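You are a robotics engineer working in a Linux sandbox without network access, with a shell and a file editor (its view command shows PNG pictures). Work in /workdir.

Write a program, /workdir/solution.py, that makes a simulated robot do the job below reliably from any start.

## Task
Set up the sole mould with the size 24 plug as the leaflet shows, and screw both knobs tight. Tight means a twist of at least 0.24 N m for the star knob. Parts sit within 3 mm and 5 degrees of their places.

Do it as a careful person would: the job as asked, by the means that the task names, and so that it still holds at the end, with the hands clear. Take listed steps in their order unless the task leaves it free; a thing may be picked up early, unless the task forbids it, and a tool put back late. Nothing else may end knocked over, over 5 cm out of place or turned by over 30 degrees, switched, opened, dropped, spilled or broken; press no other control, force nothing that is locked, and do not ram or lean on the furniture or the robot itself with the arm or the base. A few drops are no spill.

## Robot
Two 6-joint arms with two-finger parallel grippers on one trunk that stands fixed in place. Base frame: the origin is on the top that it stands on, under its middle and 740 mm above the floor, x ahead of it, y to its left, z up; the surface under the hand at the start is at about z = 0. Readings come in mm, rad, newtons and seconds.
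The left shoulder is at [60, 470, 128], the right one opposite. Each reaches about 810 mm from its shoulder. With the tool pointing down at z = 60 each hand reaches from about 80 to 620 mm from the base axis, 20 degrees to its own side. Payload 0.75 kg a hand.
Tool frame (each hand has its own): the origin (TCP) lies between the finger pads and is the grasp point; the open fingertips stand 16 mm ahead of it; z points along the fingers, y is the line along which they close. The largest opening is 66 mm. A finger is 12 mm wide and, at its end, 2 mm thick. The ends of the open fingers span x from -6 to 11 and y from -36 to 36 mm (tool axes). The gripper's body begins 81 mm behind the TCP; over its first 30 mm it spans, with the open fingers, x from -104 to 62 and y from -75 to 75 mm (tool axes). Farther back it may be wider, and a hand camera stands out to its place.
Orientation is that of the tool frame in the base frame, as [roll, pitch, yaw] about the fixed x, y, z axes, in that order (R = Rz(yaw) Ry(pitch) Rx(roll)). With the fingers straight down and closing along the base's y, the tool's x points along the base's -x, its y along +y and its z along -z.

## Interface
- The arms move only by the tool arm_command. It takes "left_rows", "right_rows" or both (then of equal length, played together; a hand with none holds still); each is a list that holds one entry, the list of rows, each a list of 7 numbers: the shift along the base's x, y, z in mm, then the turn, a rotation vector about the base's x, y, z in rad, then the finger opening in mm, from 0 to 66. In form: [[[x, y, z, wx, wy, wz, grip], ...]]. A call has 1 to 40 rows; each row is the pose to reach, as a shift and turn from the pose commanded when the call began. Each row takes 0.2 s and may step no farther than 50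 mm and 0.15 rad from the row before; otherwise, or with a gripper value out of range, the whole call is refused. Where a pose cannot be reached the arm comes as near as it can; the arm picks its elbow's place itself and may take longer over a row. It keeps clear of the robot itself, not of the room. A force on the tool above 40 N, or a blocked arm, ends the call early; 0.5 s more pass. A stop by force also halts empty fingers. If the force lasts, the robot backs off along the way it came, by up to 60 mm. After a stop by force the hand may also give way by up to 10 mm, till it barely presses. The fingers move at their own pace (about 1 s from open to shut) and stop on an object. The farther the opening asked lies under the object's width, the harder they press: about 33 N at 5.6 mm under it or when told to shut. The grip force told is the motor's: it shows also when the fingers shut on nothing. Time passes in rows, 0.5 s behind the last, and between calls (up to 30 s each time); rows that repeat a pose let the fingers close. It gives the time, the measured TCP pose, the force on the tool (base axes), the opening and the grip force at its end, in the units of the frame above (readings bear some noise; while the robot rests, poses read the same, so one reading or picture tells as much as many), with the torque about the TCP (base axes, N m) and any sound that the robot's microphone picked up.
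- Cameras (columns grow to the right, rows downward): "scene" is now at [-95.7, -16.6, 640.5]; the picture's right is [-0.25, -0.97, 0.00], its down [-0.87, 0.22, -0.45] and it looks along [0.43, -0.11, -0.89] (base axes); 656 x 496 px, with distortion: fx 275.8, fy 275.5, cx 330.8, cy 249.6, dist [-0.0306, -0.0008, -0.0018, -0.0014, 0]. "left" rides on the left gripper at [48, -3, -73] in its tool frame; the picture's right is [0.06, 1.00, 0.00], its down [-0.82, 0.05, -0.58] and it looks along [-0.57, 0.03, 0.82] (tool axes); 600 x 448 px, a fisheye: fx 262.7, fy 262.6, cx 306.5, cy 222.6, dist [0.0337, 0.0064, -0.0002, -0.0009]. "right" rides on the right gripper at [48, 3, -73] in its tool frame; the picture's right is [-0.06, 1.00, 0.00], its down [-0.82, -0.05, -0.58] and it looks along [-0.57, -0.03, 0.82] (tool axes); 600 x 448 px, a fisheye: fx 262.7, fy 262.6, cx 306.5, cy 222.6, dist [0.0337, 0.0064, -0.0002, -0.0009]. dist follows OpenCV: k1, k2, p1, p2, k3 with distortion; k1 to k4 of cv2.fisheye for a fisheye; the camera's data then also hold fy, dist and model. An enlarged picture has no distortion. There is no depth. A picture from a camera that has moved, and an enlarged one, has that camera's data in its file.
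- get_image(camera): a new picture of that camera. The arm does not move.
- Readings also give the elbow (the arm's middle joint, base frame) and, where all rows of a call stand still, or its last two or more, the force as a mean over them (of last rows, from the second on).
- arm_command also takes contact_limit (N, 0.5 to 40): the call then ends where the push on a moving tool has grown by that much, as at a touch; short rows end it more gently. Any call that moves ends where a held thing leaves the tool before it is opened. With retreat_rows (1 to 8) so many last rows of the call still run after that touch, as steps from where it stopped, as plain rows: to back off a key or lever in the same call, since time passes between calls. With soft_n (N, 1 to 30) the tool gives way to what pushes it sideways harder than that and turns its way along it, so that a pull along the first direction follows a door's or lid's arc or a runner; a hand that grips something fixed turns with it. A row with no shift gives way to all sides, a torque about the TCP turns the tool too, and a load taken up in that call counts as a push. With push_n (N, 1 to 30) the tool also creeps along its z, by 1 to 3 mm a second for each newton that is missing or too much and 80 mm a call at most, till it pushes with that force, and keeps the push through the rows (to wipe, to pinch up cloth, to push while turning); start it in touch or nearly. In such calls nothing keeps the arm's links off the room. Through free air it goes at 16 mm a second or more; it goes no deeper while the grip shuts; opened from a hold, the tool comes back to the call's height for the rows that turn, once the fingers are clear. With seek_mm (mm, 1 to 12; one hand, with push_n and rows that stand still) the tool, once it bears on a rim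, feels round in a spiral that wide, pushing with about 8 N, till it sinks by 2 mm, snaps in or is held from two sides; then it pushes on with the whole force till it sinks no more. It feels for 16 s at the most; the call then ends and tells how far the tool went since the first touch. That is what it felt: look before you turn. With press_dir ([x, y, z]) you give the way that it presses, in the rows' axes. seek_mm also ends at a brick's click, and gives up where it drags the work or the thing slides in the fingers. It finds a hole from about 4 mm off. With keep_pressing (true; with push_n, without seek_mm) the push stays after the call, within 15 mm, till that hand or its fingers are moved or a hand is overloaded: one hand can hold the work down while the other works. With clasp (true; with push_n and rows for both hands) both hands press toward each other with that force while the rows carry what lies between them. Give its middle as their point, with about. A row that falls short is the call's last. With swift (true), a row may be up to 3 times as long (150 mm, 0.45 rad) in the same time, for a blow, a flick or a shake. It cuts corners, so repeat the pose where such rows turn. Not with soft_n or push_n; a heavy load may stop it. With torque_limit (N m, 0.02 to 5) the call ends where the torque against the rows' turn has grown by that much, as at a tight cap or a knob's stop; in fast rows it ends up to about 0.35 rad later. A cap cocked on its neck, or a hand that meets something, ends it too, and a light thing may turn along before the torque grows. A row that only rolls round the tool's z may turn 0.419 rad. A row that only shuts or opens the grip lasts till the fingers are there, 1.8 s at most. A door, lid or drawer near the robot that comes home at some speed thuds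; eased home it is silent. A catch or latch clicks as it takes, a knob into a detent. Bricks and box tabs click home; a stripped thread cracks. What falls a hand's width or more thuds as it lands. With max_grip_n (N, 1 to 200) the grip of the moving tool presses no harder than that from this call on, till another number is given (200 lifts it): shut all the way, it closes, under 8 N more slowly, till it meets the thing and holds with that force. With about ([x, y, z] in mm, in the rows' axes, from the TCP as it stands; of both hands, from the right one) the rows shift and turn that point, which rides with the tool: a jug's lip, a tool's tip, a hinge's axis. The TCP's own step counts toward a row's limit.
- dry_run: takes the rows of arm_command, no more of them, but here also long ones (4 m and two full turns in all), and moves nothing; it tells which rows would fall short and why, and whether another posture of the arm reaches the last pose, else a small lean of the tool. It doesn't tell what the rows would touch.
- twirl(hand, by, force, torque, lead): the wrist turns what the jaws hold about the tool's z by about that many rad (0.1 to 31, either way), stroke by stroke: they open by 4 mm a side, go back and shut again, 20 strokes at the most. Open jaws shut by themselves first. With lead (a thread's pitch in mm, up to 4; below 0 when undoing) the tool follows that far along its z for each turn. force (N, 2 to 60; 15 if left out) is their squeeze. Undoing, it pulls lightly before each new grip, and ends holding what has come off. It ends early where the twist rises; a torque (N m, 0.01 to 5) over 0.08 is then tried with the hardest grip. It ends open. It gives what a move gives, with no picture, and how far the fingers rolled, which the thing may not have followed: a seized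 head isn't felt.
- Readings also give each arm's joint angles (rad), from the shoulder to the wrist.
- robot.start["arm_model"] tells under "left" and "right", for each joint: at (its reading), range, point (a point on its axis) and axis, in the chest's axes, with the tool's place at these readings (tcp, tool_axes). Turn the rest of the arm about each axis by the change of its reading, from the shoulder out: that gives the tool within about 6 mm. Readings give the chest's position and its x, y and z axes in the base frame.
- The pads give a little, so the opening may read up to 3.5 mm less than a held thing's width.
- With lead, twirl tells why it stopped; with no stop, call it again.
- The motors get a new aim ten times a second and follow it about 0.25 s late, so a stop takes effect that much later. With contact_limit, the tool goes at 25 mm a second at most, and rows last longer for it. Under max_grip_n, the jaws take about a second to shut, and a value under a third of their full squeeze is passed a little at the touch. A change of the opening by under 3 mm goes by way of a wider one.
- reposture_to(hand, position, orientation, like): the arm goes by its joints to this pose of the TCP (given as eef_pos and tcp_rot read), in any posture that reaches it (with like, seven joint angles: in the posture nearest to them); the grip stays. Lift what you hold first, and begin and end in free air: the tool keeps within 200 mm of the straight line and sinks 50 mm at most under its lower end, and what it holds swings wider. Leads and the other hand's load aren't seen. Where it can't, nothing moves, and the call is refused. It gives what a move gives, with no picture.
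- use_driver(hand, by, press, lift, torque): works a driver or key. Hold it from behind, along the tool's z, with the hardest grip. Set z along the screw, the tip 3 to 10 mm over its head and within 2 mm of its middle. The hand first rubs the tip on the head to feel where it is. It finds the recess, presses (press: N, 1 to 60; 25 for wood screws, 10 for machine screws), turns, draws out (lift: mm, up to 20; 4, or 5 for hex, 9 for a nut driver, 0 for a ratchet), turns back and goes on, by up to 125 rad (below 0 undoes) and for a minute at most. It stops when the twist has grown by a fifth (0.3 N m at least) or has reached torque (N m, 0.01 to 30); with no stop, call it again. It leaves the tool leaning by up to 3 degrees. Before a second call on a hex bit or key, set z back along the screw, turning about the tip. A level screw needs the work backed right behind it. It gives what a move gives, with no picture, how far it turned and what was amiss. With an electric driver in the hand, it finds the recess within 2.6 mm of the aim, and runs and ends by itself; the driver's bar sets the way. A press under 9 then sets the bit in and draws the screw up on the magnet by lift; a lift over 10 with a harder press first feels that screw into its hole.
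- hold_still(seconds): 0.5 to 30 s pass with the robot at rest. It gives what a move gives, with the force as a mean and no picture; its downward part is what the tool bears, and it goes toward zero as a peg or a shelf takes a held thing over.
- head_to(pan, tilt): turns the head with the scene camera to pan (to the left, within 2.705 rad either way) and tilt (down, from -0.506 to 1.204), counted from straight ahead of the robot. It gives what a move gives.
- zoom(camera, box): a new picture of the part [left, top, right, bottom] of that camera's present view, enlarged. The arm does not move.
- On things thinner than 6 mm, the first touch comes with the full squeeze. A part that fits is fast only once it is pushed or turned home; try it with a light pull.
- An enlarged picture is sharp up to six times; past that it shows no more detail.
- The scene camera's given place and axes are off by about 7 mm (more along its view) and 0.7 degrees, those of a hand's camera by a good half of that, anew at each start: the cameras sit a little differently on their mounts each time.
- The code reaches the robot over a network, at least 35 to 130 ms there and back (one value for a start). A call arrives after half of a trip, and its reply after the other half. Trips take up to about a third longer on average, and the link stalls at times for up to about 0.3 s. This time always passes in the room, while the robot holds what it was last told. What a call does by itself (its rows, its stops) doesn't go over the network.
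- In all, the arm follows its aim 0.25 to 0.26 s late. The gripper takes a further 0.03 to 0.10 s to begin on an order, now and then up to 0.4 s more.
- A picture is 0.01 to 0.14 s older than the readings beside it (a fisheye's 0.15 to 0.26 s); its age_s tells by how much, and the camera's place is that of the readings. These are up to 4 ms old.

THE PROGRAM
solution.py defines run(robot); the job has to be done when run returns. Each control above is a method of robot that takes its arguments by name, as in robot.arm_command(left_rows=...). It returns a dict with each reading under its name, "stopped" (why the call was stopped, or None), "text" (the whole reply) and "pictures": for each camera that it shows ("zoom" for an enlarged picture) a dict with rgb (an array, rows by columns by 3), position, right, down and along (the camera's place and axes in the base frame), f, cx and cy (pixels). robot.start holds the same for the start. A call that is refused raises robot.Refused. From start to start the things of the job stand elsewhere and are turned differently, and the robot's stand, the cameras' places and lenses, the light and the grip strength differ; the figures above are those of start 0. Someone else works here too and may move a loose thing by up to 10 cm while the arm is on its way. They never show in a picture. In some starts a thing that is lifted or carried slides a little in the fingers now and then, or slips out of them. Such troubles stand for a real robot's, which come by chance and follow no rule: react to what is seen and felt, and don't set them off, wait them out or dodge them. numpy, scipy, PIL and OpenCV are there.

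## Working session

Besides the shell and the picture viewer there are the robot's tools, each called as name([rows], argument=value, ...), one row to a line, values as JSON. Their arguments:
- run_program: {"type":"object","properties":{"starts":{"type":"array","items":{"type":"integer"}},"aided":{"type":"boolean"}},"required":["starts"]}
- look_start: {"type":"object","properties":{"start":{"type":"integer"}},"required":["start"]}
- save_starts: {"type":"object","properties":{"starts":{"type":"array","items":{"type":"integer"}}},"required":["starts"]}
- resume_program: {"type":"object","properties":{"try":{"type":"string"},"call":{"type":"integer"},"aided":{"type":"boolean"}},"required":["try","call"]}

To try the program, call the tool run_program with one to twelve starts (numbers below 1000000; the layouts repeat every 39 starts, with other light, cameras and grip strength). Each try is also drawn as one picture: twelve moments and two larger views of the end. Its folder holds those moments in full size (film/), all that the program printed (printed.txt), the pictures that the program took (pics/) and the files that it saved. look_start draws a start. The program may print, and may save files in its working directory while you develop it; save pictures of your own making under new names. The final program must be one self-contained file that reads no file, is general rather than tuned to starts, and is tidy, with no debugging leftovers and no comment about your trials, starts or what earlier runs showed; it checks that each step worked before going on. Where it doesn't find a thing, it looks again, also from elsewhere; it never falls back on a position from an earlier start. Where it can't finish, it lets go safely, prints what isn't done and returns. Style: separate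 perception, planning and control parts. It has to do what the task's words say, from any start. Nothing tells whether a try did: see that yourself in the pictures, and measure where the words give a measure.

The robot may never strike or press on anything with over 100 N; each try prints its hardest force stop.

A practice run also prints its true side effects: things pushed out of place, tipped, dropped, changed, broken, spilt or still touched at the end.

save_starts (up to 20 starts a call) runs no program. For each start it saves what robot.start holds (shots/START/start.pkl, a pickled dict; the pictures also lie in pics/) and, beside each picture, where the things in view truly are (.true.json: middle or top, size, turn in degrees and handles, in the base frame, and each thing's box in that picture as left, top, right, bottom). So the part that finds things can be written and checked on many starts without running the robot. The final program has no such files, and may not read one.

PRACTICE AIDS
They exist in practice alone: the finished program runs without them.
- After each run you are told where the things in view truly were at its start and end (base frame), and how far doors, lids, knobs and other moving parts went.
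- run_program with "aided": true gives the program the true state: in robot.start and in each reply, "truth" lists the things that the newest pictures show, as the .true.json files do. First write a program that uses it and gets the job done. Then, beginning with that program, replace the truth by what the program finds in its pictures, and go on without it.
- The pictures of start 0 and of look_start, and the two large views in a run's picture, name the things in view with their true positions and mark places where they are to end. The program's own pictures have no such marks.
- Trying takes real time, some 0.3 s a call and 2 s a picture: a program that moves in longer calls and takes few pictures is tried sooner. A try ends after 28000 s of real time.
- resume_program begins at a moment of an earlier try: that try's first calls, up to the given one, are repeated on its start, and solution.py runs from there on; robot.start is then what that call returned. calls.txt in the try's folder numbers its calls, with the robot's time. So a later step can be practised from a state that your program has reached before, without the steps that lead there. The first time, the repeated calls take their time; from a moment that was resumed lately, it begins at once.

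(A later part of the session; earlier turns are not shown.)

run_program(starts=[11,0,8], aided=true)

```text
start 11: the program ran to its end; ended at 591 s after 410 calls; force stops 0; side effects: none; picture: runs/020_start11/film.png
truly, at the start (base frame, mm): heel insert middle [402.0, 225.0, 8.0], turned 45.0 degrees; waist insert middle [171.0, 2.0, 8.0], turned -136.0 degrees; toe insert middle [213.0, 229.0, 8.0], turned -121.0 degrees; size plug middle [99.0, 28.0, 8.0], turned -67.0 degrees; ring plate middle [356.0, 448.0, 7.0], turned -29.0 degrees; top plate middle [403.0, -266.0, 22.0], turned -1.0 degrees; star knob middle [115.0, -196.0, 14.0], turned -35.0 degrees; star knob middle [279.0, -148.0, 14.0], turned -96.0 degrees; sealed wax tin middle [595.0, -370.0, 30.0], turned -78.0 degrees; size plug middle [260.0, -310.0, 8.0], turned -90.0 degrees; size plug middle [205.0, -280.0, 8.0], turned -90.0 degrees
truly, at the end (base frame, mm): heel insert middle [315.0, 84.0, 26.0], turned -90.0 degrees; waist insert middle [313.0, 41.0, 26.0], turned -90.0 degrees; toe insert middle [315.0, -14.0, 26.0], turned -90.0 degrees; size plug middle [313.0, 42.0, 26.0], turned -91.0 degrees; ring plate middle [315.0, 30.0, 33.0], turned -90.0 degrees; top plate middle [315.0, 30.0, 59.0], turned -90.0 degrees; star knob middle [115.0, -196.0, 14.0], turned -35.0 degrees; star knob middle [279.0, -148.0, 14.0], turned -96.0 degrees; mould leaflet middle [584.0, 30.0, 133.0], turned -90.0 degrees; size plug middle [205.0, -280.0, 8.0], turned -90.0 degrees; size plug middle [260.0, -310.0, 8.0], turned -90.0 degrees
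  -0.  -0.  -0.1  0. ]
  settle 1 [0. 0. 0. 0. 0. 0.] 
  settle 1 [0. 0. 0. 0. 0. 0.] 
  settle 3 [0. 0. 0. 0. 0. 0.] 
  settle 8 [0. 0. 0. 0. 0. 0.] 
  hover [ 0.5  1.2  0.2  0.4 -0.3  0.1]
    home_in 1 [-1.2 -0.6  0.7 -0.2  0.3 -0.2] -6.2
    home_in 2 [ 0.3  1.2 -0.4  0.3 -0.2  0.2] -7.4
    home_in 3 [-0.8 -0.8  1.1 -0.3  0.1 -0.2] -4.6
    home_in 4 [ 0.5  0.9 -1.9  0.2 -0.2 -0.2] -6.8
    home_in 5 [-0.1 -1.3 -0.5 -0.4  0.   0.3] -5.7
    home_in 6 [-0.4  0.  -0.6  0.1  0.3  0.1] -5.4
  held 0.97 [0.1 0.  3.1 0.1 0.4 0.5]
  settle 1 [0. 0. 0. 0. 0. 0.] 
  settle 1 [0. 0. 0. 0. 0. 0.] 
  settle 3 [0. 0. 0. 0. 0. 0.] 
  settle 8 [0. 0. 0. 0. 0. 0.] 
  hover [-0.9 -0.4  2.5  0.5  0.3  0.6]
    home_in 1 [ 2.   0.5  7.2  0.4 -0.2 -0.3] -4.5
    home_in 2 [-0.4  0.8 -1.2  0.2 -0.1  0.1] -7.6
    home_in 3 [-0.3 -1.5 -1.2 -0.4  0.1 -0.2] -5.1
    home_in 4 [ 0.6  0.3 -0.2 -0.  -0.1  0.1] -4.1
    home_in 5 [ 0.3  0.7 -0.9  0.2  0.   0.1] -6.6
    home_in 6 [ 0.1 -0.1 -0.2 -0.2 -0.   0.1] -7.0
  held 0.97 [ 0.  0.  0.  0.  0. -0.]
  settle 1 [0. 0. 0. 0. 0. 0.] 
  settle 1 [0. 0. 0. 0. 0. 0.] 
  settle 3 [0. 0. 0. 0. 0. 0.] 
  settle 8 [0. 0. 0. 0. 0. 0.] 
  hover [-0.3 -0.1 -0.  -0.   0.1  0.1]
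    sink 9.5 -7.0
    sink 7.8 -6.6
    sink 7.7 -5.8
    sink 3.8 -5.2
    sink -1.0 -6.5
  held 0.97 [ 0.3  0.1 -0.1  0.1 -0.1 -0. ]
  settle 1 [0. 0. 0. 0. 0. 0.] 
  settle 1 [0. 0. 0. 0. 0. 0.] 
  settle 3 [0. 0. 0. 0. 0. 0.] 
  settle 8 [0. 0. 0. 0. 0. 0.] 
studs [ 0.2 -0.1 12.8  0.3 -0.3  0. ] F [0.2, -0.2, -6.5]
  held 0.97 [-0.2 -0.1  0.  -0.2  0.   0. ]
  settle 1 [0. 0. 0. 0. 0. 0.] 
  settle 1 [0. 0. 0. 0. 0. 0.] 
  settle 3 [0. 0. 0. 0. 0. 0.] 
  settle 8 [0. 0. 0. 0. 0. 0.] 
  hover [-0.3 -0.1  0.4 -0.3  0.1 -0. ]
    sink 11.6 -6.5
    sink 10.3 -5.9
    sink 8.2 -6.9
    sink 3.6 -7.1
    sink 1.9 -6.8
    sink -0.2 -7.1
  held 0.97 [ 0.1 -0.1  0.1 -0.1 -0.  -0. ]
  settle 1 [ 0.1 -0.2 -0.7 -0.1  0.  -0.1] mould 0.67/64
ENTERED [-0.  -0.2  0.1  0.1 -0.   0. ] F [-2.7, -4.4, -7.1]
    sink 0.1 -7.1
  held 0.97 [-0.   0.1  0.   0.2  0.  -0. ]
  settle 1 [ 0.1 -0.1  0.2 -0.  -0.  -0.1] mould 0.78/51
DOWN [-0.1 -0.1  0.6  0.1 -0.2  0. ] F [-2.7, -4.4, -7.1]
  settle 1 [-0.1  0.3  0.   0.1  0.  -0.1] mould 0.86/99 top 0.69/116
share 0.6896377566396632
RESULT [('heel', [-0.1, 0.9, 0.5]), ('toe', [1.0, 1.6, 0.0]), ('waist', [0.1, 1.4, 0.7]), ('plug', [-0.2, 1.8, 0.0]), ('ring', [-0.3, -0.1, 0.2]), ('top', [-0.3, -0.8, -0.1])]
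CHECKPOINT top 410 485.2 590.6

start 0: the program crashed; ended at 416 s after 304 calls; force stops 0; side effects: none; picture: runs/020_start0/film.png
truly, at the start (base frame, mm): heel insert middle [117.0, -73.0, 8.0], turned -141.0 degrees; waist insert middle [257.0, 147.0, 8.0], turned 8.0 degrees; toe insert middle [79.0, 221.0, 8.0], turned 75.0 degrees; size plug middle [126.0, -267.0, 8.0], turned -141.0 degrees; ring plate middle [437.0, 267.0, 7.0], turned -6.0 degrees; top plate middle [338.0, -398.0, 22.0], turned -77.0 degrees; star knob middle [135.0, -171.0, 14.0], turned -150.0 degrees; star knob middle [184.0, -254.0, 14.0], turned -93.0 degrees; mould leaflet middle [512.0, -33.0, 133.0], turned -90.0 degrees; size plug middle [155.0, -380.0, 8.0], turned -90.0 degrees; size plug middle [210.0, -410.0, 8.0], turned -90.0 degrees
truly, at the end (base frame, mm): heel insert middle [264.0, -15.0, 26.0], turned -93.0 degrees; waist insert middle [240.0, -65.0, 39.0], turned -111.0 degrees; toe insert middle [265.0, -115.0, 26.0], turned -89.0 degrees; size plug middle [126.0, -267.0, 8.0], turned -141.0 degrees; ring plate middle [437.0, 267.0, 7.0], turned -6.0 degrees; top plate middle [338.0, -398.0, 22.0], turned -77.0 degrees; star knob middle [135.0, -171.0, 14.0], turned -150.0 degrees; star knob middle [184.0, -254.0, 14.0], turned -93.0 degrees; mould leaflet middle [512.0, -33.0, 133.0], turned -90.0 degrees; size plug middle [210.0, -410.0, 8.0], turned -90.0 degrees; size plug middle [155.0, -380.0, 8.0], turned -90.0 degrees; sealed wax tin middle [545.0, -470.0, 30.0], turned -78.0 degrees
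ink 1.7 -1.6
    sink 0.6 0.8
  held 0.93 [ -3.8  -0.1  -0.1   0.4 -15.5  -0.8]
  settle 1 [-0.2 -0.1 -0.1  0.   0.  -0. ] top 0.93/159 mould 0.73/160 knob 0.86/39 plug 0.89/29 plug 0.94/28 heel 0.99/100 toe 0.90/60
ENTERED [  1.9  -6.3  12.4 -16.1   0.5   0.7] F [0.7, -0.5, 0.8]
    sink 11.4 0.8
    sink 11.0 0.8
    sink 8.6 2.4
    sink 7.0 5.7
  held 0.94 [ -3.2   0.   -1.1  -0.2 -12.3  -0.7]
  settle 1 [-0.1 -0.1 -0.1  0.   0.  -0. ] top 0.91/159 mould 0.73/156 knob 0.83/37 plug 0.86/29 plug 0.92/22 heel 0.98/106 toe 0.90/64
STUCK [  1.3  -9.8   9.7 -28.6   0.2   1.5] F [-0.5, 2.0, 5.7]
    home_in 1 [ 17.6 -29.9  -0.5   1.8   0.2   1. ] 4.3
    home_in 2 [ 17.8 -29.9  -0.4   1.7   0.4   1.1] 4.5
    home_in 3 [ 17.9 -29.7  -0.2   1.7   0.3   1. ] 6.1
    home_in 4 [ 18.  -29.6  -0.1   1.8   0.5   1.3] 5.5
    home_in 5 [ 18.  -29.7  -0.2   1.8   0.3   1.2] 7.2
    home_in 6 [ 18.1 -29.7  -0.1   1.7   0.3   1.2] 5.1
  held 0.53 [-18.2  -1.8  -0.5  -0.2  -9.8   0.3]
  settle 1 [ 0.2 -1.5  0.4 -0.2 -0.2  0.1] top 0.99/27 mould 0.76/235 knob 0.92/60 heel 0.96/56 toe 0.70/75
  hover [19.5 -9.9  4.8 11.8  0.3  1.5]
Traceback (most recent call last):
  File "solution.py", line 1544, in run
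    j.wake(m.hand);j.pick(m);j.seat(m);save(j,kind,robot)
                             ~~~~~~^^^
  File "solution.py", line 1491, in seat
    self.experiment(move)
    ~~~~~~~~~~~~~~~^^^^^^
  File "solution.py", line 1523, in experiment
    self.hover(hand,shifted(goal,(RIM[kind]+2.5)*UP),.6)
    ~~~~~~~~~~^^^^^^^^^^^^^^^^^^^^^^^^^^^^^^^^^^^^^^^^^^
  File "solution.py", line 1467, in hover
    hand.home_in(pose, across, 1.2, about=hand.held.pose, tries=6)
    ~~~~~~~~~~~~^^^^^^^^^^^^^^^^^^^^^^^^^^^^^^^^^^^^^^^^^^^^^^^^^^
  File "solution.py", line 1391, in home_in
    self.go(pose @ inverse(about))
    ~~~~~~~^^^^^^^^^^^^^^^^^^^^^^^
  File "solution.py", line 1382, in go
    self.follow(path, pace)
    ~~~~~~~~~~~^^^^^^^^^^^^
  File "solution.py", line 1371, in follow
    self.send(rows)
    ~~~~~~~~~^^^^^^
  File "solution.py", line 1361, in send
    raise Setback(f"the {self.side} arm was stopped: {stopped}")
<run_path>.Setback: the left arm was stopped: stopped in row 3 (left hand): the held thing left the tool; the commanded pose is now the measured one

start 8: the program crashed; ended at 375 s after 272 calls; force stops 0; side effects: none; picture: runs/020_start8/film.png
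truly, at the start (base frame, mm): heel insert middle [197.0, -150.0, 8.0], turned 30.0 degrees; waist insert middle [467.0, 119.0, 8.0], turned 39.0 degrees; toe insert middle [105.0, 150.0, 8.0], turned 157.0 degrees; size plug middle [106.0, -281.0, 8.0], turned -7.0 degrees; ring plate middle [356.0, 338.0, 7.0], turned -32.0 degrees; top plate middle [337.0, -535.0, 22.0], turned -158.0 degrees; star knob middle [228.0, -18.0, 14.0], turned -13.0 degrees; star knob middle [435.0, -227.0, 14.0], turned 80.0 degrees; mould leaflet middle [620.0, -8.0, 133.0], turned -89.0 degrees; size plug middle [255.0, -380.0, 8.0], turned -90.0 degrees; size plug middle [310.0, -410.0, 8.0], turned -90.0 degrees
truly, at the end (base frame, mm): heel insert middle [365.0, -16.0, 26.0], turned -92.0 degrees; waist insert middle [363.0, -50.0, 38.0], turned -1.0 degrees; toe insert middle [365.0, -114.0, 26.0], turned -91.0 degrees; size plug middle [106.0, -281.0, 8.0], turned -7.0 degrees; ring plate middle [356.0, 338.0, 7.0], turned -32.0 degrees; top plate middle [337.0, -535.0, 22.0], turned -158.0 degrees; star knob middle [228.0, -18.0, 14.0], turned -13.0 degrees; star knob middle [435.0, -227.0, 14.0], turned 80.0 degrees; mould leaflet middle [620.0, -8.0, 133.0], turned -89.0 degrees; size plug middle [310.0, -410.0, 8.0], turned -90.0 degrees; size plug middle [255.0, -380.0, 8.0], turned -90.0 degrees
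0.8 -0.1 -1.3  0.8  0.  -0.1]
    home_in 1 [-1.3 -0.  -0.6 -0.1 -0.2 -0.1] -2.3
    home_in 2 [-0.8  0.5  2.1  0.2  0.1 -0.1] -1.5
    home_in 3 [-0.6  1.1 -0.9  0.2  0.2  0.2] -0.7
    home_in 4 [-0.1  0.3 -1.7 -0.1 -0.   0.3] -1.5
    home_in 5 [-0.6  0.2  1.8 -0.1  0.1 -0.5] -0.5
    home_in 6 [ 1.5  0.3  0.2 -0.  -0.3  0. ] 0.0
  held 0.97 [ 0.1 -0.   0.   0.2  0.2  0.1]
  settle 1 [ 0.3  0.   0.6 -0.1 -0.   0. ] mould 0.86/139 knob 0.94/20 heel 0.99/51 toe 0.96/52
  hover [ 2.4 -0.   0.   0.3 -0.   0.1]
    sink 7.0 0.0
    sink 3.7 0.3
    sink 1.0 0.9
    sink 1.0 -0.9
    sink 0.8 -0.8
    sink 0.8 0.4
  held 0.84 [ 3.   0.   1.   0.2 13.2 -0.3]
  settle 1 [-0.   0.  -0.4 -0.   0.   0. ] mould 0.81/136 knob 0.95/16 heel 0.98/73 toe 0.96/62
ENTERED [ -1.7  -1.9  10.9 -13.7  -0.2   0.4] F [2.5, -2.7, 0.4]
    sink 9.9 0.4
    sink 8.1 0.4
    sink 5.9 1.9
    sink 5.8 0.6
    sink 5.9 1.8
    sink 5.5 2.8
    sink 3.9 5.4
  held 0.82 [ 3.2  0.2 -2.  -0.5 11.6 -0.4]
  settle 1 [-0.1  0.2 -0.1  0.   0.   0. ] mould 0.79/134 heel 0.99/113 toe 0.96/58
STUCK [  0.6  -6.6   7.8 -26.2  -0.1   0.2] F [-0.4, 2.1, 5.4]
Traceback (most recent call last):
  File "solution.py", line 1544, in run
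    j.wake(m.hand);j.pick(m);j.seat(m);save(j,kind,robot)
                             ~~~~~~^^^
  File "solution.py", line 1491, in seat
    self.experiment(move)
    ~~~~~~~~~~~~~~~^^^^^^
  File "solution.py", line 1523, in experiment
    self.hover(hand,shifted(goal,(RIM[kind]+2.5)*UP),.6)
    ~~~~~~~~~~^^^^^^^^^^^^^^^^^^^^^^^^^^^^^^^^^^^^^^^^^^
  File "solution.py", line 1467, in hover
    hand.home_in(pose, across, 1.2, about=hand.held.pose, tries=6)
    ~~~~~~~~~~~~^^^^^^^^^^^^^^^^^^^^^^^^^^^^^^^^^^^^^^^^^^^^^^^^^^
  File "solution.py", line 1391, in home_in
    self.go(pose @ inverse(about))
    ~~~~~~~^^^^^^^^^^^^^^^^^^^^^^^
  File "solution.py", line 1382, in go
    self.follow(path, pace)
    ~~~~~~~~~~~^^^^^^^^^^^^
  File "solution.py", line 1371, in follow
    self.send(rows)
    ~~~~~~~~~^^^^^^
  File "solution.py", line 1361, in send
    raise Setback(f"the {self.side} arm was stopped: {stopped}")
<run_path>.Setback: the left arm was stopped: stopped in row 7 (left hand): the held thing left the tool; the commanded pose is now the measured one
```

```bash
cd /workdir; for s in 0 8 11; do echo == $s; grep -E "MOVE|RESULT|ENTERED|BLOCKED|DOWN|STUCK|studs|hover|gripped|dry|ROUTE" runs/020_start$s/printed.txt | cut -c1-190; done; ls runs/020_start11/pics | tail -30 | grep png | tr '\n' ' '
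```

```text
== 0
MOVE heel right 0.03 0 True
  gripped 47.4 48.8 33.3
  hover [ 0.5  0.4 -0.4  0.  -0.2 -0. ]
ENTERED [-0.   2.3  5.5  5.5  0.4 -0.3] F [-2.1, -2.2, -0.5]
STUCK [ 0.   2.8  4.4 11.1  0.4 -0.3] F [-1.6, -2.0, 10.0]
  hover [-0.   0.3  0.  -0.1  0.3 -0.1]
ENTERED [-0.2  0.6  2.9  0.4 -0.5  0.1] F [0.7, 0.7, -1.6]
STUCK [-0.   0.7  2.9  0.6 -0.6  0.3] F [0.0, -2.3, 5.5]
  hover [ 1.2  0.1  0.  -0.1 -0.1 -0.2]
  hover [ 0.4 -0.5 -1.1 -0.1  0.1  0.1]
ENTERED [-1.1 -1.5  4.6 -0.2  0.1 -0.1] F [-1.5, -2.7, -2.9]
STUCK [-0.2  0.6  2.6  0.4  0.2  0.3] F [0.1, 2.1, 6.4]
  hover [ 1.1  0.1 -1.2 -0.3  0.2  0.3]
  hover [0.9 0.2 0.1 0.  0.  0.1]
  hover [ 0.5 -0.3 -0.3 -0.1  0.1 -0. ]
ENTERED [-0.   1.4  4.4  5.9 -0.9 -0.2] F [-1.0, -0.8, 3.2]
STUCK [ 0.1  1.5  4.1  7.2 -1.  -0.1] F [-2.3, -4.5, 5.7]
RESULT [('heel', [-0.2, -0.7, -1.8])]
MOVE toe left 0.7815495226625884 0.3 True
  ROUTE tight -17.29457378387451
  gripped 60.7 61.5 32.6
  dry: left hand would fall short: row 9 (row 9: the arm is stretched; short by 29.0 mm and 4.468 rad; another posture of the arm reaches the last pose)
  dry: left hand would fall short: row 10, 11 (row 10: the arm is stretched; short by 29.0 mm and 4.66 rad; another posture of the arm reaches the last pose)
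  dry: left hand would fall short: row 10 (row 10: the arm is stretched; short by 30.0 mm and 4.817 rad; another posture of the arm reaches the last pose)
  dry: left hand would fall short: row 10, 11 (row 10: joint 6 at its end (1 is at the shoulder); short by 3.0 mm and 0.401 rad; another posture of the arm reaches the last pose)
  dry: left hand would fall short: row 10, 11 (row 10: joint 6 at its end (1 is at the shoulder); short by 2.0 mm and 0.401 rad; another posture of the arm reaches the last pose)
  dry: left hand would fall short: row 10, 11 (row 10: the arm is stretched; short by 24.0 mm and 4.416 rad; another posture of the arm reaches the last pose)
  dry: left hand would fall short: row 10, 11, 12 (row 10: joint 6 at its end (1 is at the shoulder); short by 2.0 mm and 0.401 rad; another posture of the arm reaches the last pose)
  dry: left hand would fall short: row 10, 11, 12 (row 10: joint 6 at its end (1 is at the shoulder); short by 3.0 mm and 0.401 rad; another posture of the arm reaches the last pose)
  dry: left hand would fall short: row 11, 12, 13, 14 (row 11: joint 6 at its end (1 is at the shoulder); short by 2.0 mm and 0.401 rad; another posture of the arm reaches the last pose)
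  ROUTE tight -48.24224853515625
  hover [ 1.6  0.4  1.1 -0.2 -0.2 -0.4]
  hover [ 2.5 -0.8  0.3 -0.5 -0.3  0.2]
  hover [ 0.9  0.7 -0.5 -0.1 -0.1 -0. ]
  hover [ 1.1  1.9 -0.1  0.2  0.1  0.1]
ENTERED [ 0.2 -3.8  5.6 -6.1  0.5 -0.6] F [0.6, -0.7, 3.3]
STUCK [ 0.2 -4.1  5.5 -9.5  0.7 -0.7] F [0.6, 0.5, 5.0]
  hover [ 1.8  1.2  0.8 -0.3  0.2  0.2]
  hover [ 1.8  1.2 -2.6 -0.1 -0.   0.3]
  hover [ 2.   2.  -4.9 -0.2 -0.3 -0.2]
  hover [ 1.6 -0.6  0.3 -0.2 -0.1  0.1]
ENTERED [-0.3  1.6  3.3 -0.8  0.2  0.2] F [2.3, -6.0, -0.5]
DOWN [-0.2  2.5  0.8  0.9  0.2  0.1] F [-0.6, 3.5, -2.8]
RESULT [('heel', [-0.1, -0.8, -2.5]), ('toe', [0.0, 0.2, -0.2])]
MOVE waist left 0.2268015865242402 -0.15 True
  gripped 51.1 52.0 33.0
  hover [-2.1  0.7  0.6 -0.   0.  -0. ]
  hover [-1.2  1.7  1.8  0.2  0.  -0.5]
  hover [-0.4  0.7 -0.6 -0.1 -0.2 -0. ]
  hover [-1.1  1.1 -1.2  0.1 -0.1  0.1]
ENTERED [  1.9  -6.3  12.4 -16.1   0.5   0.7] F [0.7, -0.5, 0.8]
STUCK [  1.3  -9.8   9.7 -28.6   0.2   1.5] F [-0.5, 2.0, 5.7]
  hover [19.5 -9.9  4.8 11.8  0.3  1.5]
    self.hover(hand,shifted(goal,(RIM[kind]+2.5)*UP),.6)
  File "solution.py", line 1467, in hover
== 8
MOVE heel right 0.17184357487697705 0 True
  gripped 47.6 48.8 24.4
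  hover [ 0.2  0.3  1.4  0.5  0.3 -0.2]
ENTERED [-0.4 -2.   2.1 -0.7  0.1  0.3] F [0.2, -0.3, -1.2]
DOWN [-0.2 -1.9  0.6 -0.7  0.2  0.1] F [-1.1, 0.4, -1.3]
RESULT [('heel', [-0.1, -1.8, 0.0])]
MOVE toe left 0.841271965765002 0.45 True
  gripped 60.9 61.5 24.8
  hover [ 0.9  0.1  0.8  0.   0.2 -0.2]
  hover [ 0.8 -0.4  1.8  0.3  0.1 -0.2]
  hover [ 0.1  1.  -3.9  0.4  0.2 -0.1]
  hover [ 0.7 -0.2  1.1  0.   0.4  0.2]
ENTERED [ 0.3 -1.1  4.7 -3.4 -0.5 -0.4] F [-0.3, -0.9, 1.3]
STUCK [ 0.4 -1.4  4.1 -5.9 -0.8 -0.8] F [-1.4, 4.1, 5.7]
  hover [ 1.7 -0.3  1.4  1.4 -0.1  0.3]
  hover [ 1.3 -0.2  0.7  0.2 -0.1  0. ]
  hover [ 1.4 -0.8 -2.2  0.  -0.   0.2]
  hover [-1.2 -0.  -4.5  0.3  0.3 -0.1]
ENTERED [ 0.4 -2.   4.3 -6.2 -0.5 -0.3] F [2.3, -2.6, 7.8]
STUCK [ 0.4 -2.1  4.5 -7.  -0.6 -0.3] F [2.3, -2.6, 7.8]
  hover [ 5.  -3.9  1.4  1.2 -0.6  0.1]
  hover [ 3.2 -6.7 -3.2 -0.4  0.3  0.5]
  hover [ 2.8 -4.7  1.2 -0.2 -0.   0.3]
  hover [-0.2 -4.6  2.3 -0.1 -0.  -0. ]
ENTERED [-0.1  3.   1.  -0.3 -0.2  0.1] F [4.3, -6.3, 0.1]
DOWN [-0.1  3.   1.  -0.2 -0.3  0.1] F [4.3, -6.3, 0.1]
RESULT [('heel', [-0.1, -2.0, 0.2]), ('toe', [-0.4, 1.5, -0.7])]
MOVE waist left 0.47829984453578533 0.3 True
  dry: left hand would fall short: row 11, 12, 13 (row 11: joint 6 at its end (1 is at the shoulder); short by 5.0 mm and 2.217 rad; another posture of the arm reaches the last pose)
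  dry: left hand would fall short: row 11, 12, 13, 14 (row 11: joint 6 at its end (1 is at the shoulder); short by 5.0 mm and 2.251 rad; another posture of the arm reaches the last pose)
  dry: left hand would fall short: row 11, 12, 13, 14 (row 11: joint 6 at its end (1 is at the shoulder); short by 4.0 mm and 2.251 rad; another posture of the arm reaches the last pose)
  dry: left hand would fall short: row 12, 13, 14, 15 (row 12: joint 6 at its end (1 is at the shoulder); short by 4.0 mm and 2.251 rad; another posture of the arm reaches the last pose)
  dry: left hand would fall short: row 12, 13, 14, 15 (row 12: joint 6 at its end (1 is at the shoulder); short by 4.0 mm and 2.251 rad; another posture of the arm reaches the last pose)
  dry: left hand would fall short: row 11, 12, 13, 14 (row 11: joint 6 at its end (1 is at the shoulder); short by 5.0 mm and 2.269 rad; another posture of the arm reaches the last pose)
  dry: left hand would fall short: row 14, 15, 16, 17, 18 (row 14: joint 6 at its end (1 is at the shoulder); short by 3.0 mm and 2.251 rad; another posture of the arm reaches the last pose)
  dry: left hand would fall short: row 13, 14, 15, 16, 17 (row 13: joint 6 at its end (1 is at the shoulder); short by 3.0 mm and 2.251 rad; another posture of the arm reaches the last pose)
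  dry: left hand would fall short: row 14, 15, 16, 17, 18 (row 14: joint 6 at its end (1 is at the shoulder); short by 2.0 mm and 2.251 rad; another posture of the arm reaches the last pose)
  ROUTE tight -29.0
  gripped 51.1 52.0 24.9
  dry: left hand would fall short: row 11, 12, 13 (row 11: the arm is stretched; short by 11.0 mm and 4.73 rad; another posture of the arm reaches the last pose)
  dry: left hand would fall short: row 11, 12, 13, 14 (row 11: the arm is stretched; short by 12.0 mm and 4.922 rad; another posture of the arm reaches the last pose)
  dry: left hand would fall short: row 11, 12, 13, 14 (row 11: the arm is stretched; short by 13.0 mm and 5.201 rad; another posture of the arm reaches the last pose)
  dry: left hand would fall short: row 11, 12, 13, 14 (row 11: joint 6 at its end (1 is at the shoulder); short by 2.0 mm and 1.187 rad; another posture of the arm reaches the last pose)
  dry: left hand would fall short: row 11, 12, 13, 14 (row 11: joint 6 at its end (1 is at the shoulder); short by 2.0 mm and 1.204 rad; another posture of the arm reaches the last pose)
  dry: left hand would fall short: row 11, 12, 13, 14 (row 11: joint 6 at its end (1 is at the shoulder); short by 2.0 mm and 1.222 rad; another posture of the arm reaches the last pose)
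  dry: left hand would fall short: row 12, 13, 14, 15, 16 (row 12: joint 6 at its end (1 is at the shoulder); short by 1.0 mm and 1.169 rad; another posture of the arm reaches the last pose)
  dry: left hand would fall short: row 12, 13, 14, 15, 16 (row 12: joint 6 at its end (1 is at the shoulder); short by 1.0 mm and 1.187 rad; another posture of the arm reaches the last pose)
  dry: left hand would fall short: row 12, 13, 14, 15, 16, 17 (row 12: joint 6 at its end (1 is at the shoulder); short by 1.0 mm and 1.204 rad; another posture of the arm reaches the last p
  ROUTE tight -29.0
  hover [ 1.3  1.3 -1.9  0.2  0.1  0.3]
  hover [1.3 0.  1.4 0.2 0.  0. ]
  hover [ 0.8 -0.1 -1.3  0.8  0.  -0.1]
  hover [ 2.4 -0.   0.   0.3 -0.   0.1]
ENTERED [ -1.7  -1.9  10.9 -13.7  -0.2   0.4] F [2.5, -2.7, 0.4]
STUCK [  0.6  -6.6   7.8 -26.2  -0.1   0.2] F [-0.4, 2.1, 5.4]
    self.hover(hand,shifted(goal,(RIM[kind]+2.5)*UP),.6)
  File "solution.py", line 1467, in hover
== 11
MOVE heel left 0.057629915500474915 0 True
  gripped 47.5 48.8 27.7
  dry: left hand would fall short: row 12, 13, 14 (row 12: joint 6 at its end (1 is at the shoulder); short by 2.0 mm and 1.274 rad; another posture of the arm reaches the last pose)
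  dry: left hand would fall short: row 11, 12, 13, 14 (row 11: joint 6 at its end (1 is at the shoulder); short by 2.0 mm and 1.361 rad; another posture of the arm reaches the last pose)
  dry: left hand would fall short: row 11, 12, 13, 14 (row 11: joint 6 at its end (1 is at the shoulder); short by 2.0 mm and 1.361 rad; another posture of the arm reaches the last pose)
  dry: left hand would fall short: row 11, 12, 13, 14 (row 11: joint 6 at its end (1 is at the shoulder); short by 2.0 mm and 1.361 rad; another posture of the arm reaches the last pose)
  dry: left hand would fall short: row 11, 12, 13, 14 (row 11: joint 6 at its end (1 is at the shoulder); short by 1.0 mm and 1.361 rad; another posture of the arm reaches the last pose)
  dry: left hand would fall short: row 11, 12, 13, 14 (row 11: joint 6 at its end (1 is at the shoulder); short by 1.0 mm and 1.361 rad; another posture of the arm reaches the last pose)
  dry: left hand would fall short: row 11, 12, 13, 14 (row 11: joint 6 at its end (1 is at the shoulder); short by 1.0 mm and 1.361 rad; another posture of the arm reaches the last pose)
  dry: left hand would fall short: row 11, 12, 13, 14 (row 11: joint 6 at its end (1 is at the shoulder); short by 1.0 mm and 1.361 rad; another posture of the arm reaches the last pose)
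  dry: left hand would fall short: row 11, 12, 13, 14 (row 11: joint 6 at its end (1 is at the shoulder); short by 0.0 mm and 1.361 rad; another posture of the arm reaches the last pose)
  ROUTE tight -29.0
  hover [-0.8 -0.8  0.3  0.1  0.   0.1]
  hover [-1.3 -0.9 -1.8  0.1 -0.1  0.1]
  hover [-1.5 -0.7 -0.7  0.2  0.   0.1]
  hover [-1.8  0.2  0.8  0.4  0.3  0. ]
BLOCKED [ 3.7 -3.6  7.4 -0.1 -0.8  0.3] F [-0.3, 1.1, 5.9]
  hover [-0.5 -0.7  0.8  0.2  0.1  0.2]
  hover [-1.3 -0.1 -0.7  0.3  0.3 -0. ]
  hover [-0.8 -0.7 -0.2  0.  -0.3  0.1]
  hover [-1.3 -1.1  0.3  0.1  0.1 -0. ]
ENTERED [ 0.2  0.7  3.6 -0.2 -0.3 -0.2] F [0.3, 0.4, 0.3]
DOWN [ 0.1  0.9  0.4  0.2 -0.1 -0.3] F [0.6, -1.7, -0.4]
RESULT [('heel', [0.6, -0.4, -0.2])]
MOVE toe left 0.005183095789029809 0 True
  dry: left hand would fall short: row 11, 12 (row 11: joint 6 at its end (1 is at the shoulder); short by 7.0 mm and 2.496 rad; another posture of the arm reaches the last pose)
  dry: left hand would fall short: row 12, 13, 14 (row 12: joint 6 at its end (1 is at the shoulder); short by 7.0 mm and 2.496 rad; another posture of the arm reaches the last pose)
  dry: left hand would fall short: row 12, 13, 14 (row 12: joint 6 at its end (1 is at the shoulder); short by 7.0 mm and 2.496 rad; another posture of the arm reaches the last pose)
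  dry: left hand would fall short: row 12, 13, 14 (row 12: joint 6 at its end (1 is at the shoulder); short by 4.0 mm and 2.496 rad; another posture of the arm reaches the last pose)
  dry: left hand would fall short: row 12, 13, 14 (row 12: joint 6 at its end (1 is at the shoulder); short by 4.0 mm and 2.496 rad; another posture of the arm reaches the last pose)
  dry: left hand would fall short: row 12, 13, 14 (row 12: joint 6 at its end (1 is at the shoulder); short by 5.0 mm and 2.496 rad; another posture of the arm reaches the last pose)
  dry: left hand would fall short: row 12, 13, 14 (row 12: joint 6 at its end (1 is at the shoulder); short by 3.0 mm and 2.496 rad; another posture of the arm reaches the last pose)
  dry: left hand would fall short: row 12, 13, 14 (row 12: joint 6 at its end (1 is at the shoulder); short by 3.0 mm and 2.496 rad; another posture of the arm reaches the last pose)
  dry: left hand would fall short: row 12, 13, 14 (row 12: joint 6 at its end (1 is at the shoulder); short by 3.0 mm and 2.496 rad; another posture of the arm reaches the last pose)
  ROUTE tight -29.0
  gripped 61.2 61.5 27.5
  hover [ 1.1 -1.3  1.1 -0.1  0.   0. ]
  hover [ 0.5 -1.5 -1.2 -0.2  0.  -0. ]
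  hover [ 1.1 -1.4  0.3 -0.3  0.1  0. ]
  hover [ 0.9 -1.  -0.3  0.   0.1  0.1]
ENTERED [-0.2 -0.1  3.9 -3.7  0.4 -0.3] F [-1.8, 0.8, -2.0]
DOWN [ 0.4 -0.5  1.4 -1.8 -0.2 -0.4] F [0.9, -0.8, 0.8]
RESULT [('heel', [0.7, -0.5, -0.4]), ('toe', [0.4, 0.1, -0.7])]
MOVE waist left 0.03 0 True
  gripped 51.0 52.0 28.0
  hover [ 1.3 -1.1  0.2  0.1  0.   0.1]
  hover [ 1.4 -1.4  1.7  0.2  0.   0.1]
  hover [ 1.5 -1.8  0.6 -0.2 -0.  -0.3]
  hover [ 1.5 -1.4 -0.2 -0.   0.1 -0.1]
ENTERED [-1.5  1.3 11.4 -0.4 -0.3 -0.2] F [0.0, -0.4, -0.8]
DOWN [-0.1  2.   1.6  0.2 -0.6  0.4] F [-0.6, -0.8, -2.1]
RESULT [('heel', [0.1, 0.6, -0.2]), ('toe', [0.5, -0.2, -0.5]), ('waist', [-0.3, 1.2, -0.0])]
MOVE plug left 0.280953254699707 0.15 True
  gripped 16.5 17.8 27.7
  hover [ 0.4  0.2 -0.3  0.3 -0.2  0.3]
ENTERED [ 0.1  1.3 10.9 -0.6 -2.6 -0.2] F [-1.0, 2.0, -1.5]
DOWN [ 0.2  1.2 10.6 -0.8 -2.7 -0.2] F [-1.0, 2.0, -1.5]
RESULT [('heel', [0.2, 0.6, 0.4]), ('toe', [0.6, -0.0, -0.7]), ('waist', [-0.2, 1.1, 0.4]), ('plug', [-1.3, 1.0, 0.0])]
MOVE ring left 0.0 0 True
  gripped 26.2 25.5 27.9
  hover [ 1.3 -0.7 -2.2  0.1  0.  -0.1]
  hover [ 1.7 -3.1  0.7 -0.4 -0.1  0.1]
  hover [ 1.2 -0.3 -0.8  0.1  0.2 -0. ]
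  hover [ 0.5 -1.6 -0.3 -0.  -0.1 -0.1]
studs [-0.2  1.2 26.8 -0.6 -0.2  0.2] F [-1.8, 2.8, -6.5]
  hover [ 1.2 -0.6  0.   0.1  0.1 -0. ]
  hover [ 0.3 -2.1  0.1 -0.1  0.3 -0.3]
  hover [ 1.2 -1.7  0.7 -0.2 -0.  -0. ]
  hover [ 0.7 -0.8 -0.2 -0.   0.2  0.2]
ENTERED [-0.2  0.1 14.6  0.3 -0.2  0.1] F [0.7, -2.3, -4.4]
DOWN [ 0.2 -0.3  3.6  0.3 -0.2 -0. ] F [1.3, -2.6, -6.0]
RESULT [('heel', [-0.0, 0.7, 0.6]), ('toe', [0.3, 0.2, -0.3]), ('waist', [-0.2, 1.3, 0.6]), ('plug', [-1.0, 1.4, 0.0]), ('ring', [-0.1, 0.0, 0.0])]
MOVE top right 0.5803122942292718 -0.15 True
  gripped 21.8 21.0 27.8
  hover [0.1 1.  0.6 0.3 0.  0.1]
  hover [ 0.5  1.2  0.2  0.4 -0.3  0.1]
  hover [-0.9 -0.4  2.5  0.5  0.3  0.6]
  hover [-0.3 -0.1 -0.  -0.   0.1  0.1]
studs [ 0.2 -0.1 12.8  0.3 -0.3  0. ] F [0.2, -0.2, -6.5]
  hover [-0.3 -0.1  0.4 -0.3  0.1 -0. ]
ENTERED [-0.  -0.2  0.1  0.1 -0.   0. ] F [-2.7, -4.4, -7.1]
DOWN [-0.1 -0.1  0.6  0.1 -0.2  0. ] F [-2.7, -4.4, -7.1]
RESULT [('heel', [-0.1, 0.9, 0.5]), ('toe', [1.0, 1.6, 0.0]), ('waist', [0.1, 1.4, 0.7]), ('plug', [-0.2, 1.8, 0.0]), ('ring', [-0.3, -0.1, 0.2]), ('top', [-0.3, -0.8, -0.1])]
391_right.png 394_right.png 396_right.png 402_right.png 408_right.png 411_right.png 418_right.png 425_right.png 433_right.png 440_right.png 445_right.png 446_right.png 453_right.png 454_right.png 457_right.png 
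```

```bash
cd /workdir; awk '/MOVE waist/,/MOVE plug/' runs/020_start11/printed.txt | cut -c1-100 | sed -n 10,62p; awk '/MOVE toe/,/MOVE waist/' runs/020_start8/printed.txt | cut -c1-100 | sed -n 12,50p
```

```text
  held 0.82 [-1.2  0.3 -0.1  0.3 -0.2 -0. ]
  settle 1 [ 0.2 -0.1 -0.5 -0.   0.1 -0. ] top 0.93/29 mould 0.95/144 knob 0.93/59 toe 0.96/38
  held 0.86 [-0.1  0.1  0.1  0.1  0.1  0.2]
  settle 1 [-0.1  0.2  0.3  0.1 -0.  -0. ] top 0.84/116 mould 0.78/211 knob 0.95/57 plug 0.96/30 plu
  held 0.95 [ 0.2 -0.  -0.3  0.2  0.3  0.1]
  settle 1 [-0.1 -0.   0.1  0.  -0.   0. ] top 0.87/120 mould 0.77/163 knob 0.95/64 plug 0.95/28 plu
    home_in 1 [-1.2  1.2  0.5 -0.  -0.2 -0. ] -1.5
    home_in 2 [-0.8  0.8  2.4  0.1 -0.   0. ] -1.0
    home_in 3 [ 0.2  0.4  0.1 -0.  -0.1  0. ] -1.4
  held 0.95 [-0.1 -0.   0.1  0.  -0.1 -0. ]
  settle 1 [-0.   0.3 -0.1  0.   0.   0. ] top 0.85/129 mould 0.69/152 knob 0.96/64 plug 0.94/24 plu
  hover [ 1.3 -1.1  0.2  0.1  0.   0.1]
    home_in 1 [ 0.6 -0.8 -0.2 -0.1 -0.2  0. ] -2.3
    home_in 2 [-0.1  0.5 -2.3  0.  -0.1  0. ] -2.1
    home_in 3 [-1.8  1.2 -1.9  0.3  0.3  0.1] -0.4
    home_in 4 [ 0.5  0.1  0.5 -0.1  0.1 -0.3] -1.5
    home_in 5 [0.4 0.9 0.  0.  0.1 0.3] -0.5
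    home_in 6 [ 0.9 -1.3  1.8 -0.1 -0.2 -0.1] -1.3
  held 0.93 [-0.  -0.   0.   0.  -0.1  0. ]
  settle 1 [ 0.5 -0.5 -0.2 -0.3 -0.1 -0.1] top 0.85/128 mould 0.72/152 knob 0.97/62 plug 0.96/22 plu
  hover [ 1.4 -1.4  1.7  0.2  0.   0.1]
    home_in 1 [-0.5  0.6  1.3 -0.4 -0.3 -0.1] -1.7
    home_in 2 [-1.2  1.6  0.6  0.3  0.2 -0.1] -0.6
    home_in 3 [ 0.1 -0.5 -0.3  0.3  0.  -0.1] -1.0
    home_in 4 [ 0.3 -1.3 -2.1 -0.2 -0.2 -0.1] -0.7
    home_in 5 [-1.2  0.2 -0.9  0.   0.3  0. ] -1.5
    home_in 6 [-0.6  0.6  0.5  0.2  0.  -0.1] -0.4
  held 0.95 [-0.   0.   0.  -0.1 -0.  -0.1]
  settle 1 [-0.   0.4  0.1  0.1  0.1  0. ] top 0.83/121 mould 0.72/155 knob 0.96/63 plug 0.95/24 plu
  hover [ 1.5 -1.8  0.6 -0.2 -0.  -0.3]
    home_in 1 [ 0.4  0.1  0.7 -0.3 -0.3  0.1] -1.5
    home_in 2 [-0.8  1.8  1.7  0.2  0.   0.1] -1.1
    home_in 3 [ 0.4 -0.3 -0.3 -0.  -0.1 -0. ] -1.2
  held 0.95 [ 0.  0. -0. -0.  0.  0.]
  settle 1 [-0.2  0.1  0.5  0.1  0.   0. ] top 0.86/121 mould 0.73/153 knob 0.97/64 plug 0.95/24 plu
  hover [ 1.5 -1.4 -0.2 -0.   0.1 -0.1]
    sink 7.2 -1.2
    sink 5.7 -1.0
    sink 3.1 -2.1
    sink 0.8 -0.8
  held 0.89 [-0.1 -0.   0.1  0.1 -0.1  0.1]
  settle 1 [ 0.1  0.3 -0.   0.1  0.   0. ] top 0.87/128 mould 0.70/151 knob 0.96/64 plug 0.94/17 plu
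ENTERED [-1.5  1.3 11.4 -0.4 -0.3 -0.2] F [0.0, -0.4, -0.8]
    sink 10.4 -0.8
    sink 7.7 -1.5
    sink 4.7 -0.5
    sink 0.9 -2.5
    sink -0.1 -2.1
  held 0.83 [ 0.6  0.1 -0.7 -0.3  0.4 -0.5]
  settle 1 [-0.1  0.1 -0.1  0.   0.1  0. ] top 0.87/127 mould 0.75/145 knob 0.92/64 plug 0.89/29 plu
DOWN [-0.1  2.   1.6  0.2 -0.6  0.4] F [-0.6, -0.8, -2.1]
  settle 1 [-0.2 -0.   0.   0.  -0.   0. ] top 0.88/135 mould 0.77/212 knob 0.97/57 plug 0.95/30 plu
share 0.952074661070143
    home_in 3 [ 0.3  0.2  0.7 -0.   0.   0. ] -0.2
  gripped 60.9 61.5 24.8
  held 0.99 [-0.1 -0.  -0.4 -0.8  0.3  0.3]
  settle 1 [ 0.2  0.3  0.2  0.   0.  -0.1] ring 0.96/20 mould 0.95/65 knob 0.93/16
  held 0.98 [-0.2  0.1 -0.1 -0.5 -0.2 -0.3]
  settle 1 [-0.3 -1.1  0.2 -0.1 -0.1 -0. ] mould 0.84/263 waist 0.94/70 heel 0.93/95
  held 0.97 [ 0.   0.  -0.  -0.3 -0.1 -0.2]
  settle 1 [-0.1  0.2  0.   0.  -0.  -0. ] mould 0.77/291 waist 0.92/57 heel 0.85/119
    home_in 1 [-1.3  0.4  0.6 -0.2 -0.2 -0.1] -1.7
    home_in 2 [-1.2 -0.7  5.5 -0.1  0.  -0.2] -1.6
    home_in 3 [ 0.3 -0.   0.2 -0.  -0.2 -0.3] -2.1
  held 0.97 [-0.  -0.   0.   0.2 -0.   0.1]
  settle 1 [ 0.  -0.2 -0.2 -0.  -0.1 -0. ] mould 0.71/281 waist 0.96/32 heel 0.84/119
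  hover [ 0.9  0.1  0.8  0.   0.2 -0.2]
    home_in 1 [ 0.9  0.5 -2.   0.  -0.   0.4] -2.0
    home_in 2 [-0.7  0.4 -2.  -0.   0.   0.1] -2.0
    home_in 3 [-0.1 -0.   1.2  0.2 -0.1 -0.2] -1.1
  held 0.97 [0.  0.  0.  0.  0.  0.1]
  settle 1 [-0.  -0.1 -0.1 -0.  -0.1 -0. ] mould 0.74/267 waist 0.93/29 heel 0.83/119
  hover [ 0.8 -0.4  1.8  0.3  0.1 -0.2]
    home_in 1 [-1.  -0.  -1.7 -0.1 -0.   0.1] -0.9
    home_in 2 [ 0.1  0.2  1.6 -0.  -0.1 -0. ] -1.9
    home_in 3 [-0.6 -0.4  1.8 -0.2  0.2 -0. ] -2.9
    home_in 4 [ 1.2 -1.1  1.8 -0.3 -0.3  0.2] -2.8
    home_in 5 [-0.8  1.6 -1.7  0.4  0.  -0.3] -2.7
    home_in 6 [-0.8  1.5 -4.2  0.3  0.2  0. ] -2.3
  held 0.97 [ 0.  0.  0. -0.  0. -0.]
  settle 1 [-0.1 -0.1  0.1  0.  -0.  -0. ] mould 0.73/293 waist 0.94/38 heel 0.84/119
  hover [ 0.1  1.  -3.9  0.4  0.2 -0.1]
    home_in 1 [-0.4  0.1 -2.8 -0.1  0.  -0. ] -0.9
    home_in 2 [-0.3  0.4 -0.5  0.1  0.1  0.1] 0.5
    home_in 3 [-0.5 -1.8  3.4 -0.2 -0.2 -0.2] -1.4
    home_in 4 [-0.4 -2.2  3.2 -0.3 -0.1 -0. ] -2.7
    home_in 5 [ 3.1  2.7 -5.9  0.1 -0.   0.5] -1.8
    home_in 6 [-0.1  0.3  0.6  0.1  0.1  0.1] -1.4
  held 0.97 [-0.  -0.  -0.   0.1 -0.1  0.1]
  settle 1 [-0.4  0.1 -0.2  0.1 -0.  -0.1] mould 0.71/280 waist 0.95/33 heel 0.84/119
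  hover [ 0.7 -0.2  1.1  0.   0.4  0.2]
    sink 5.9 -1.4
```

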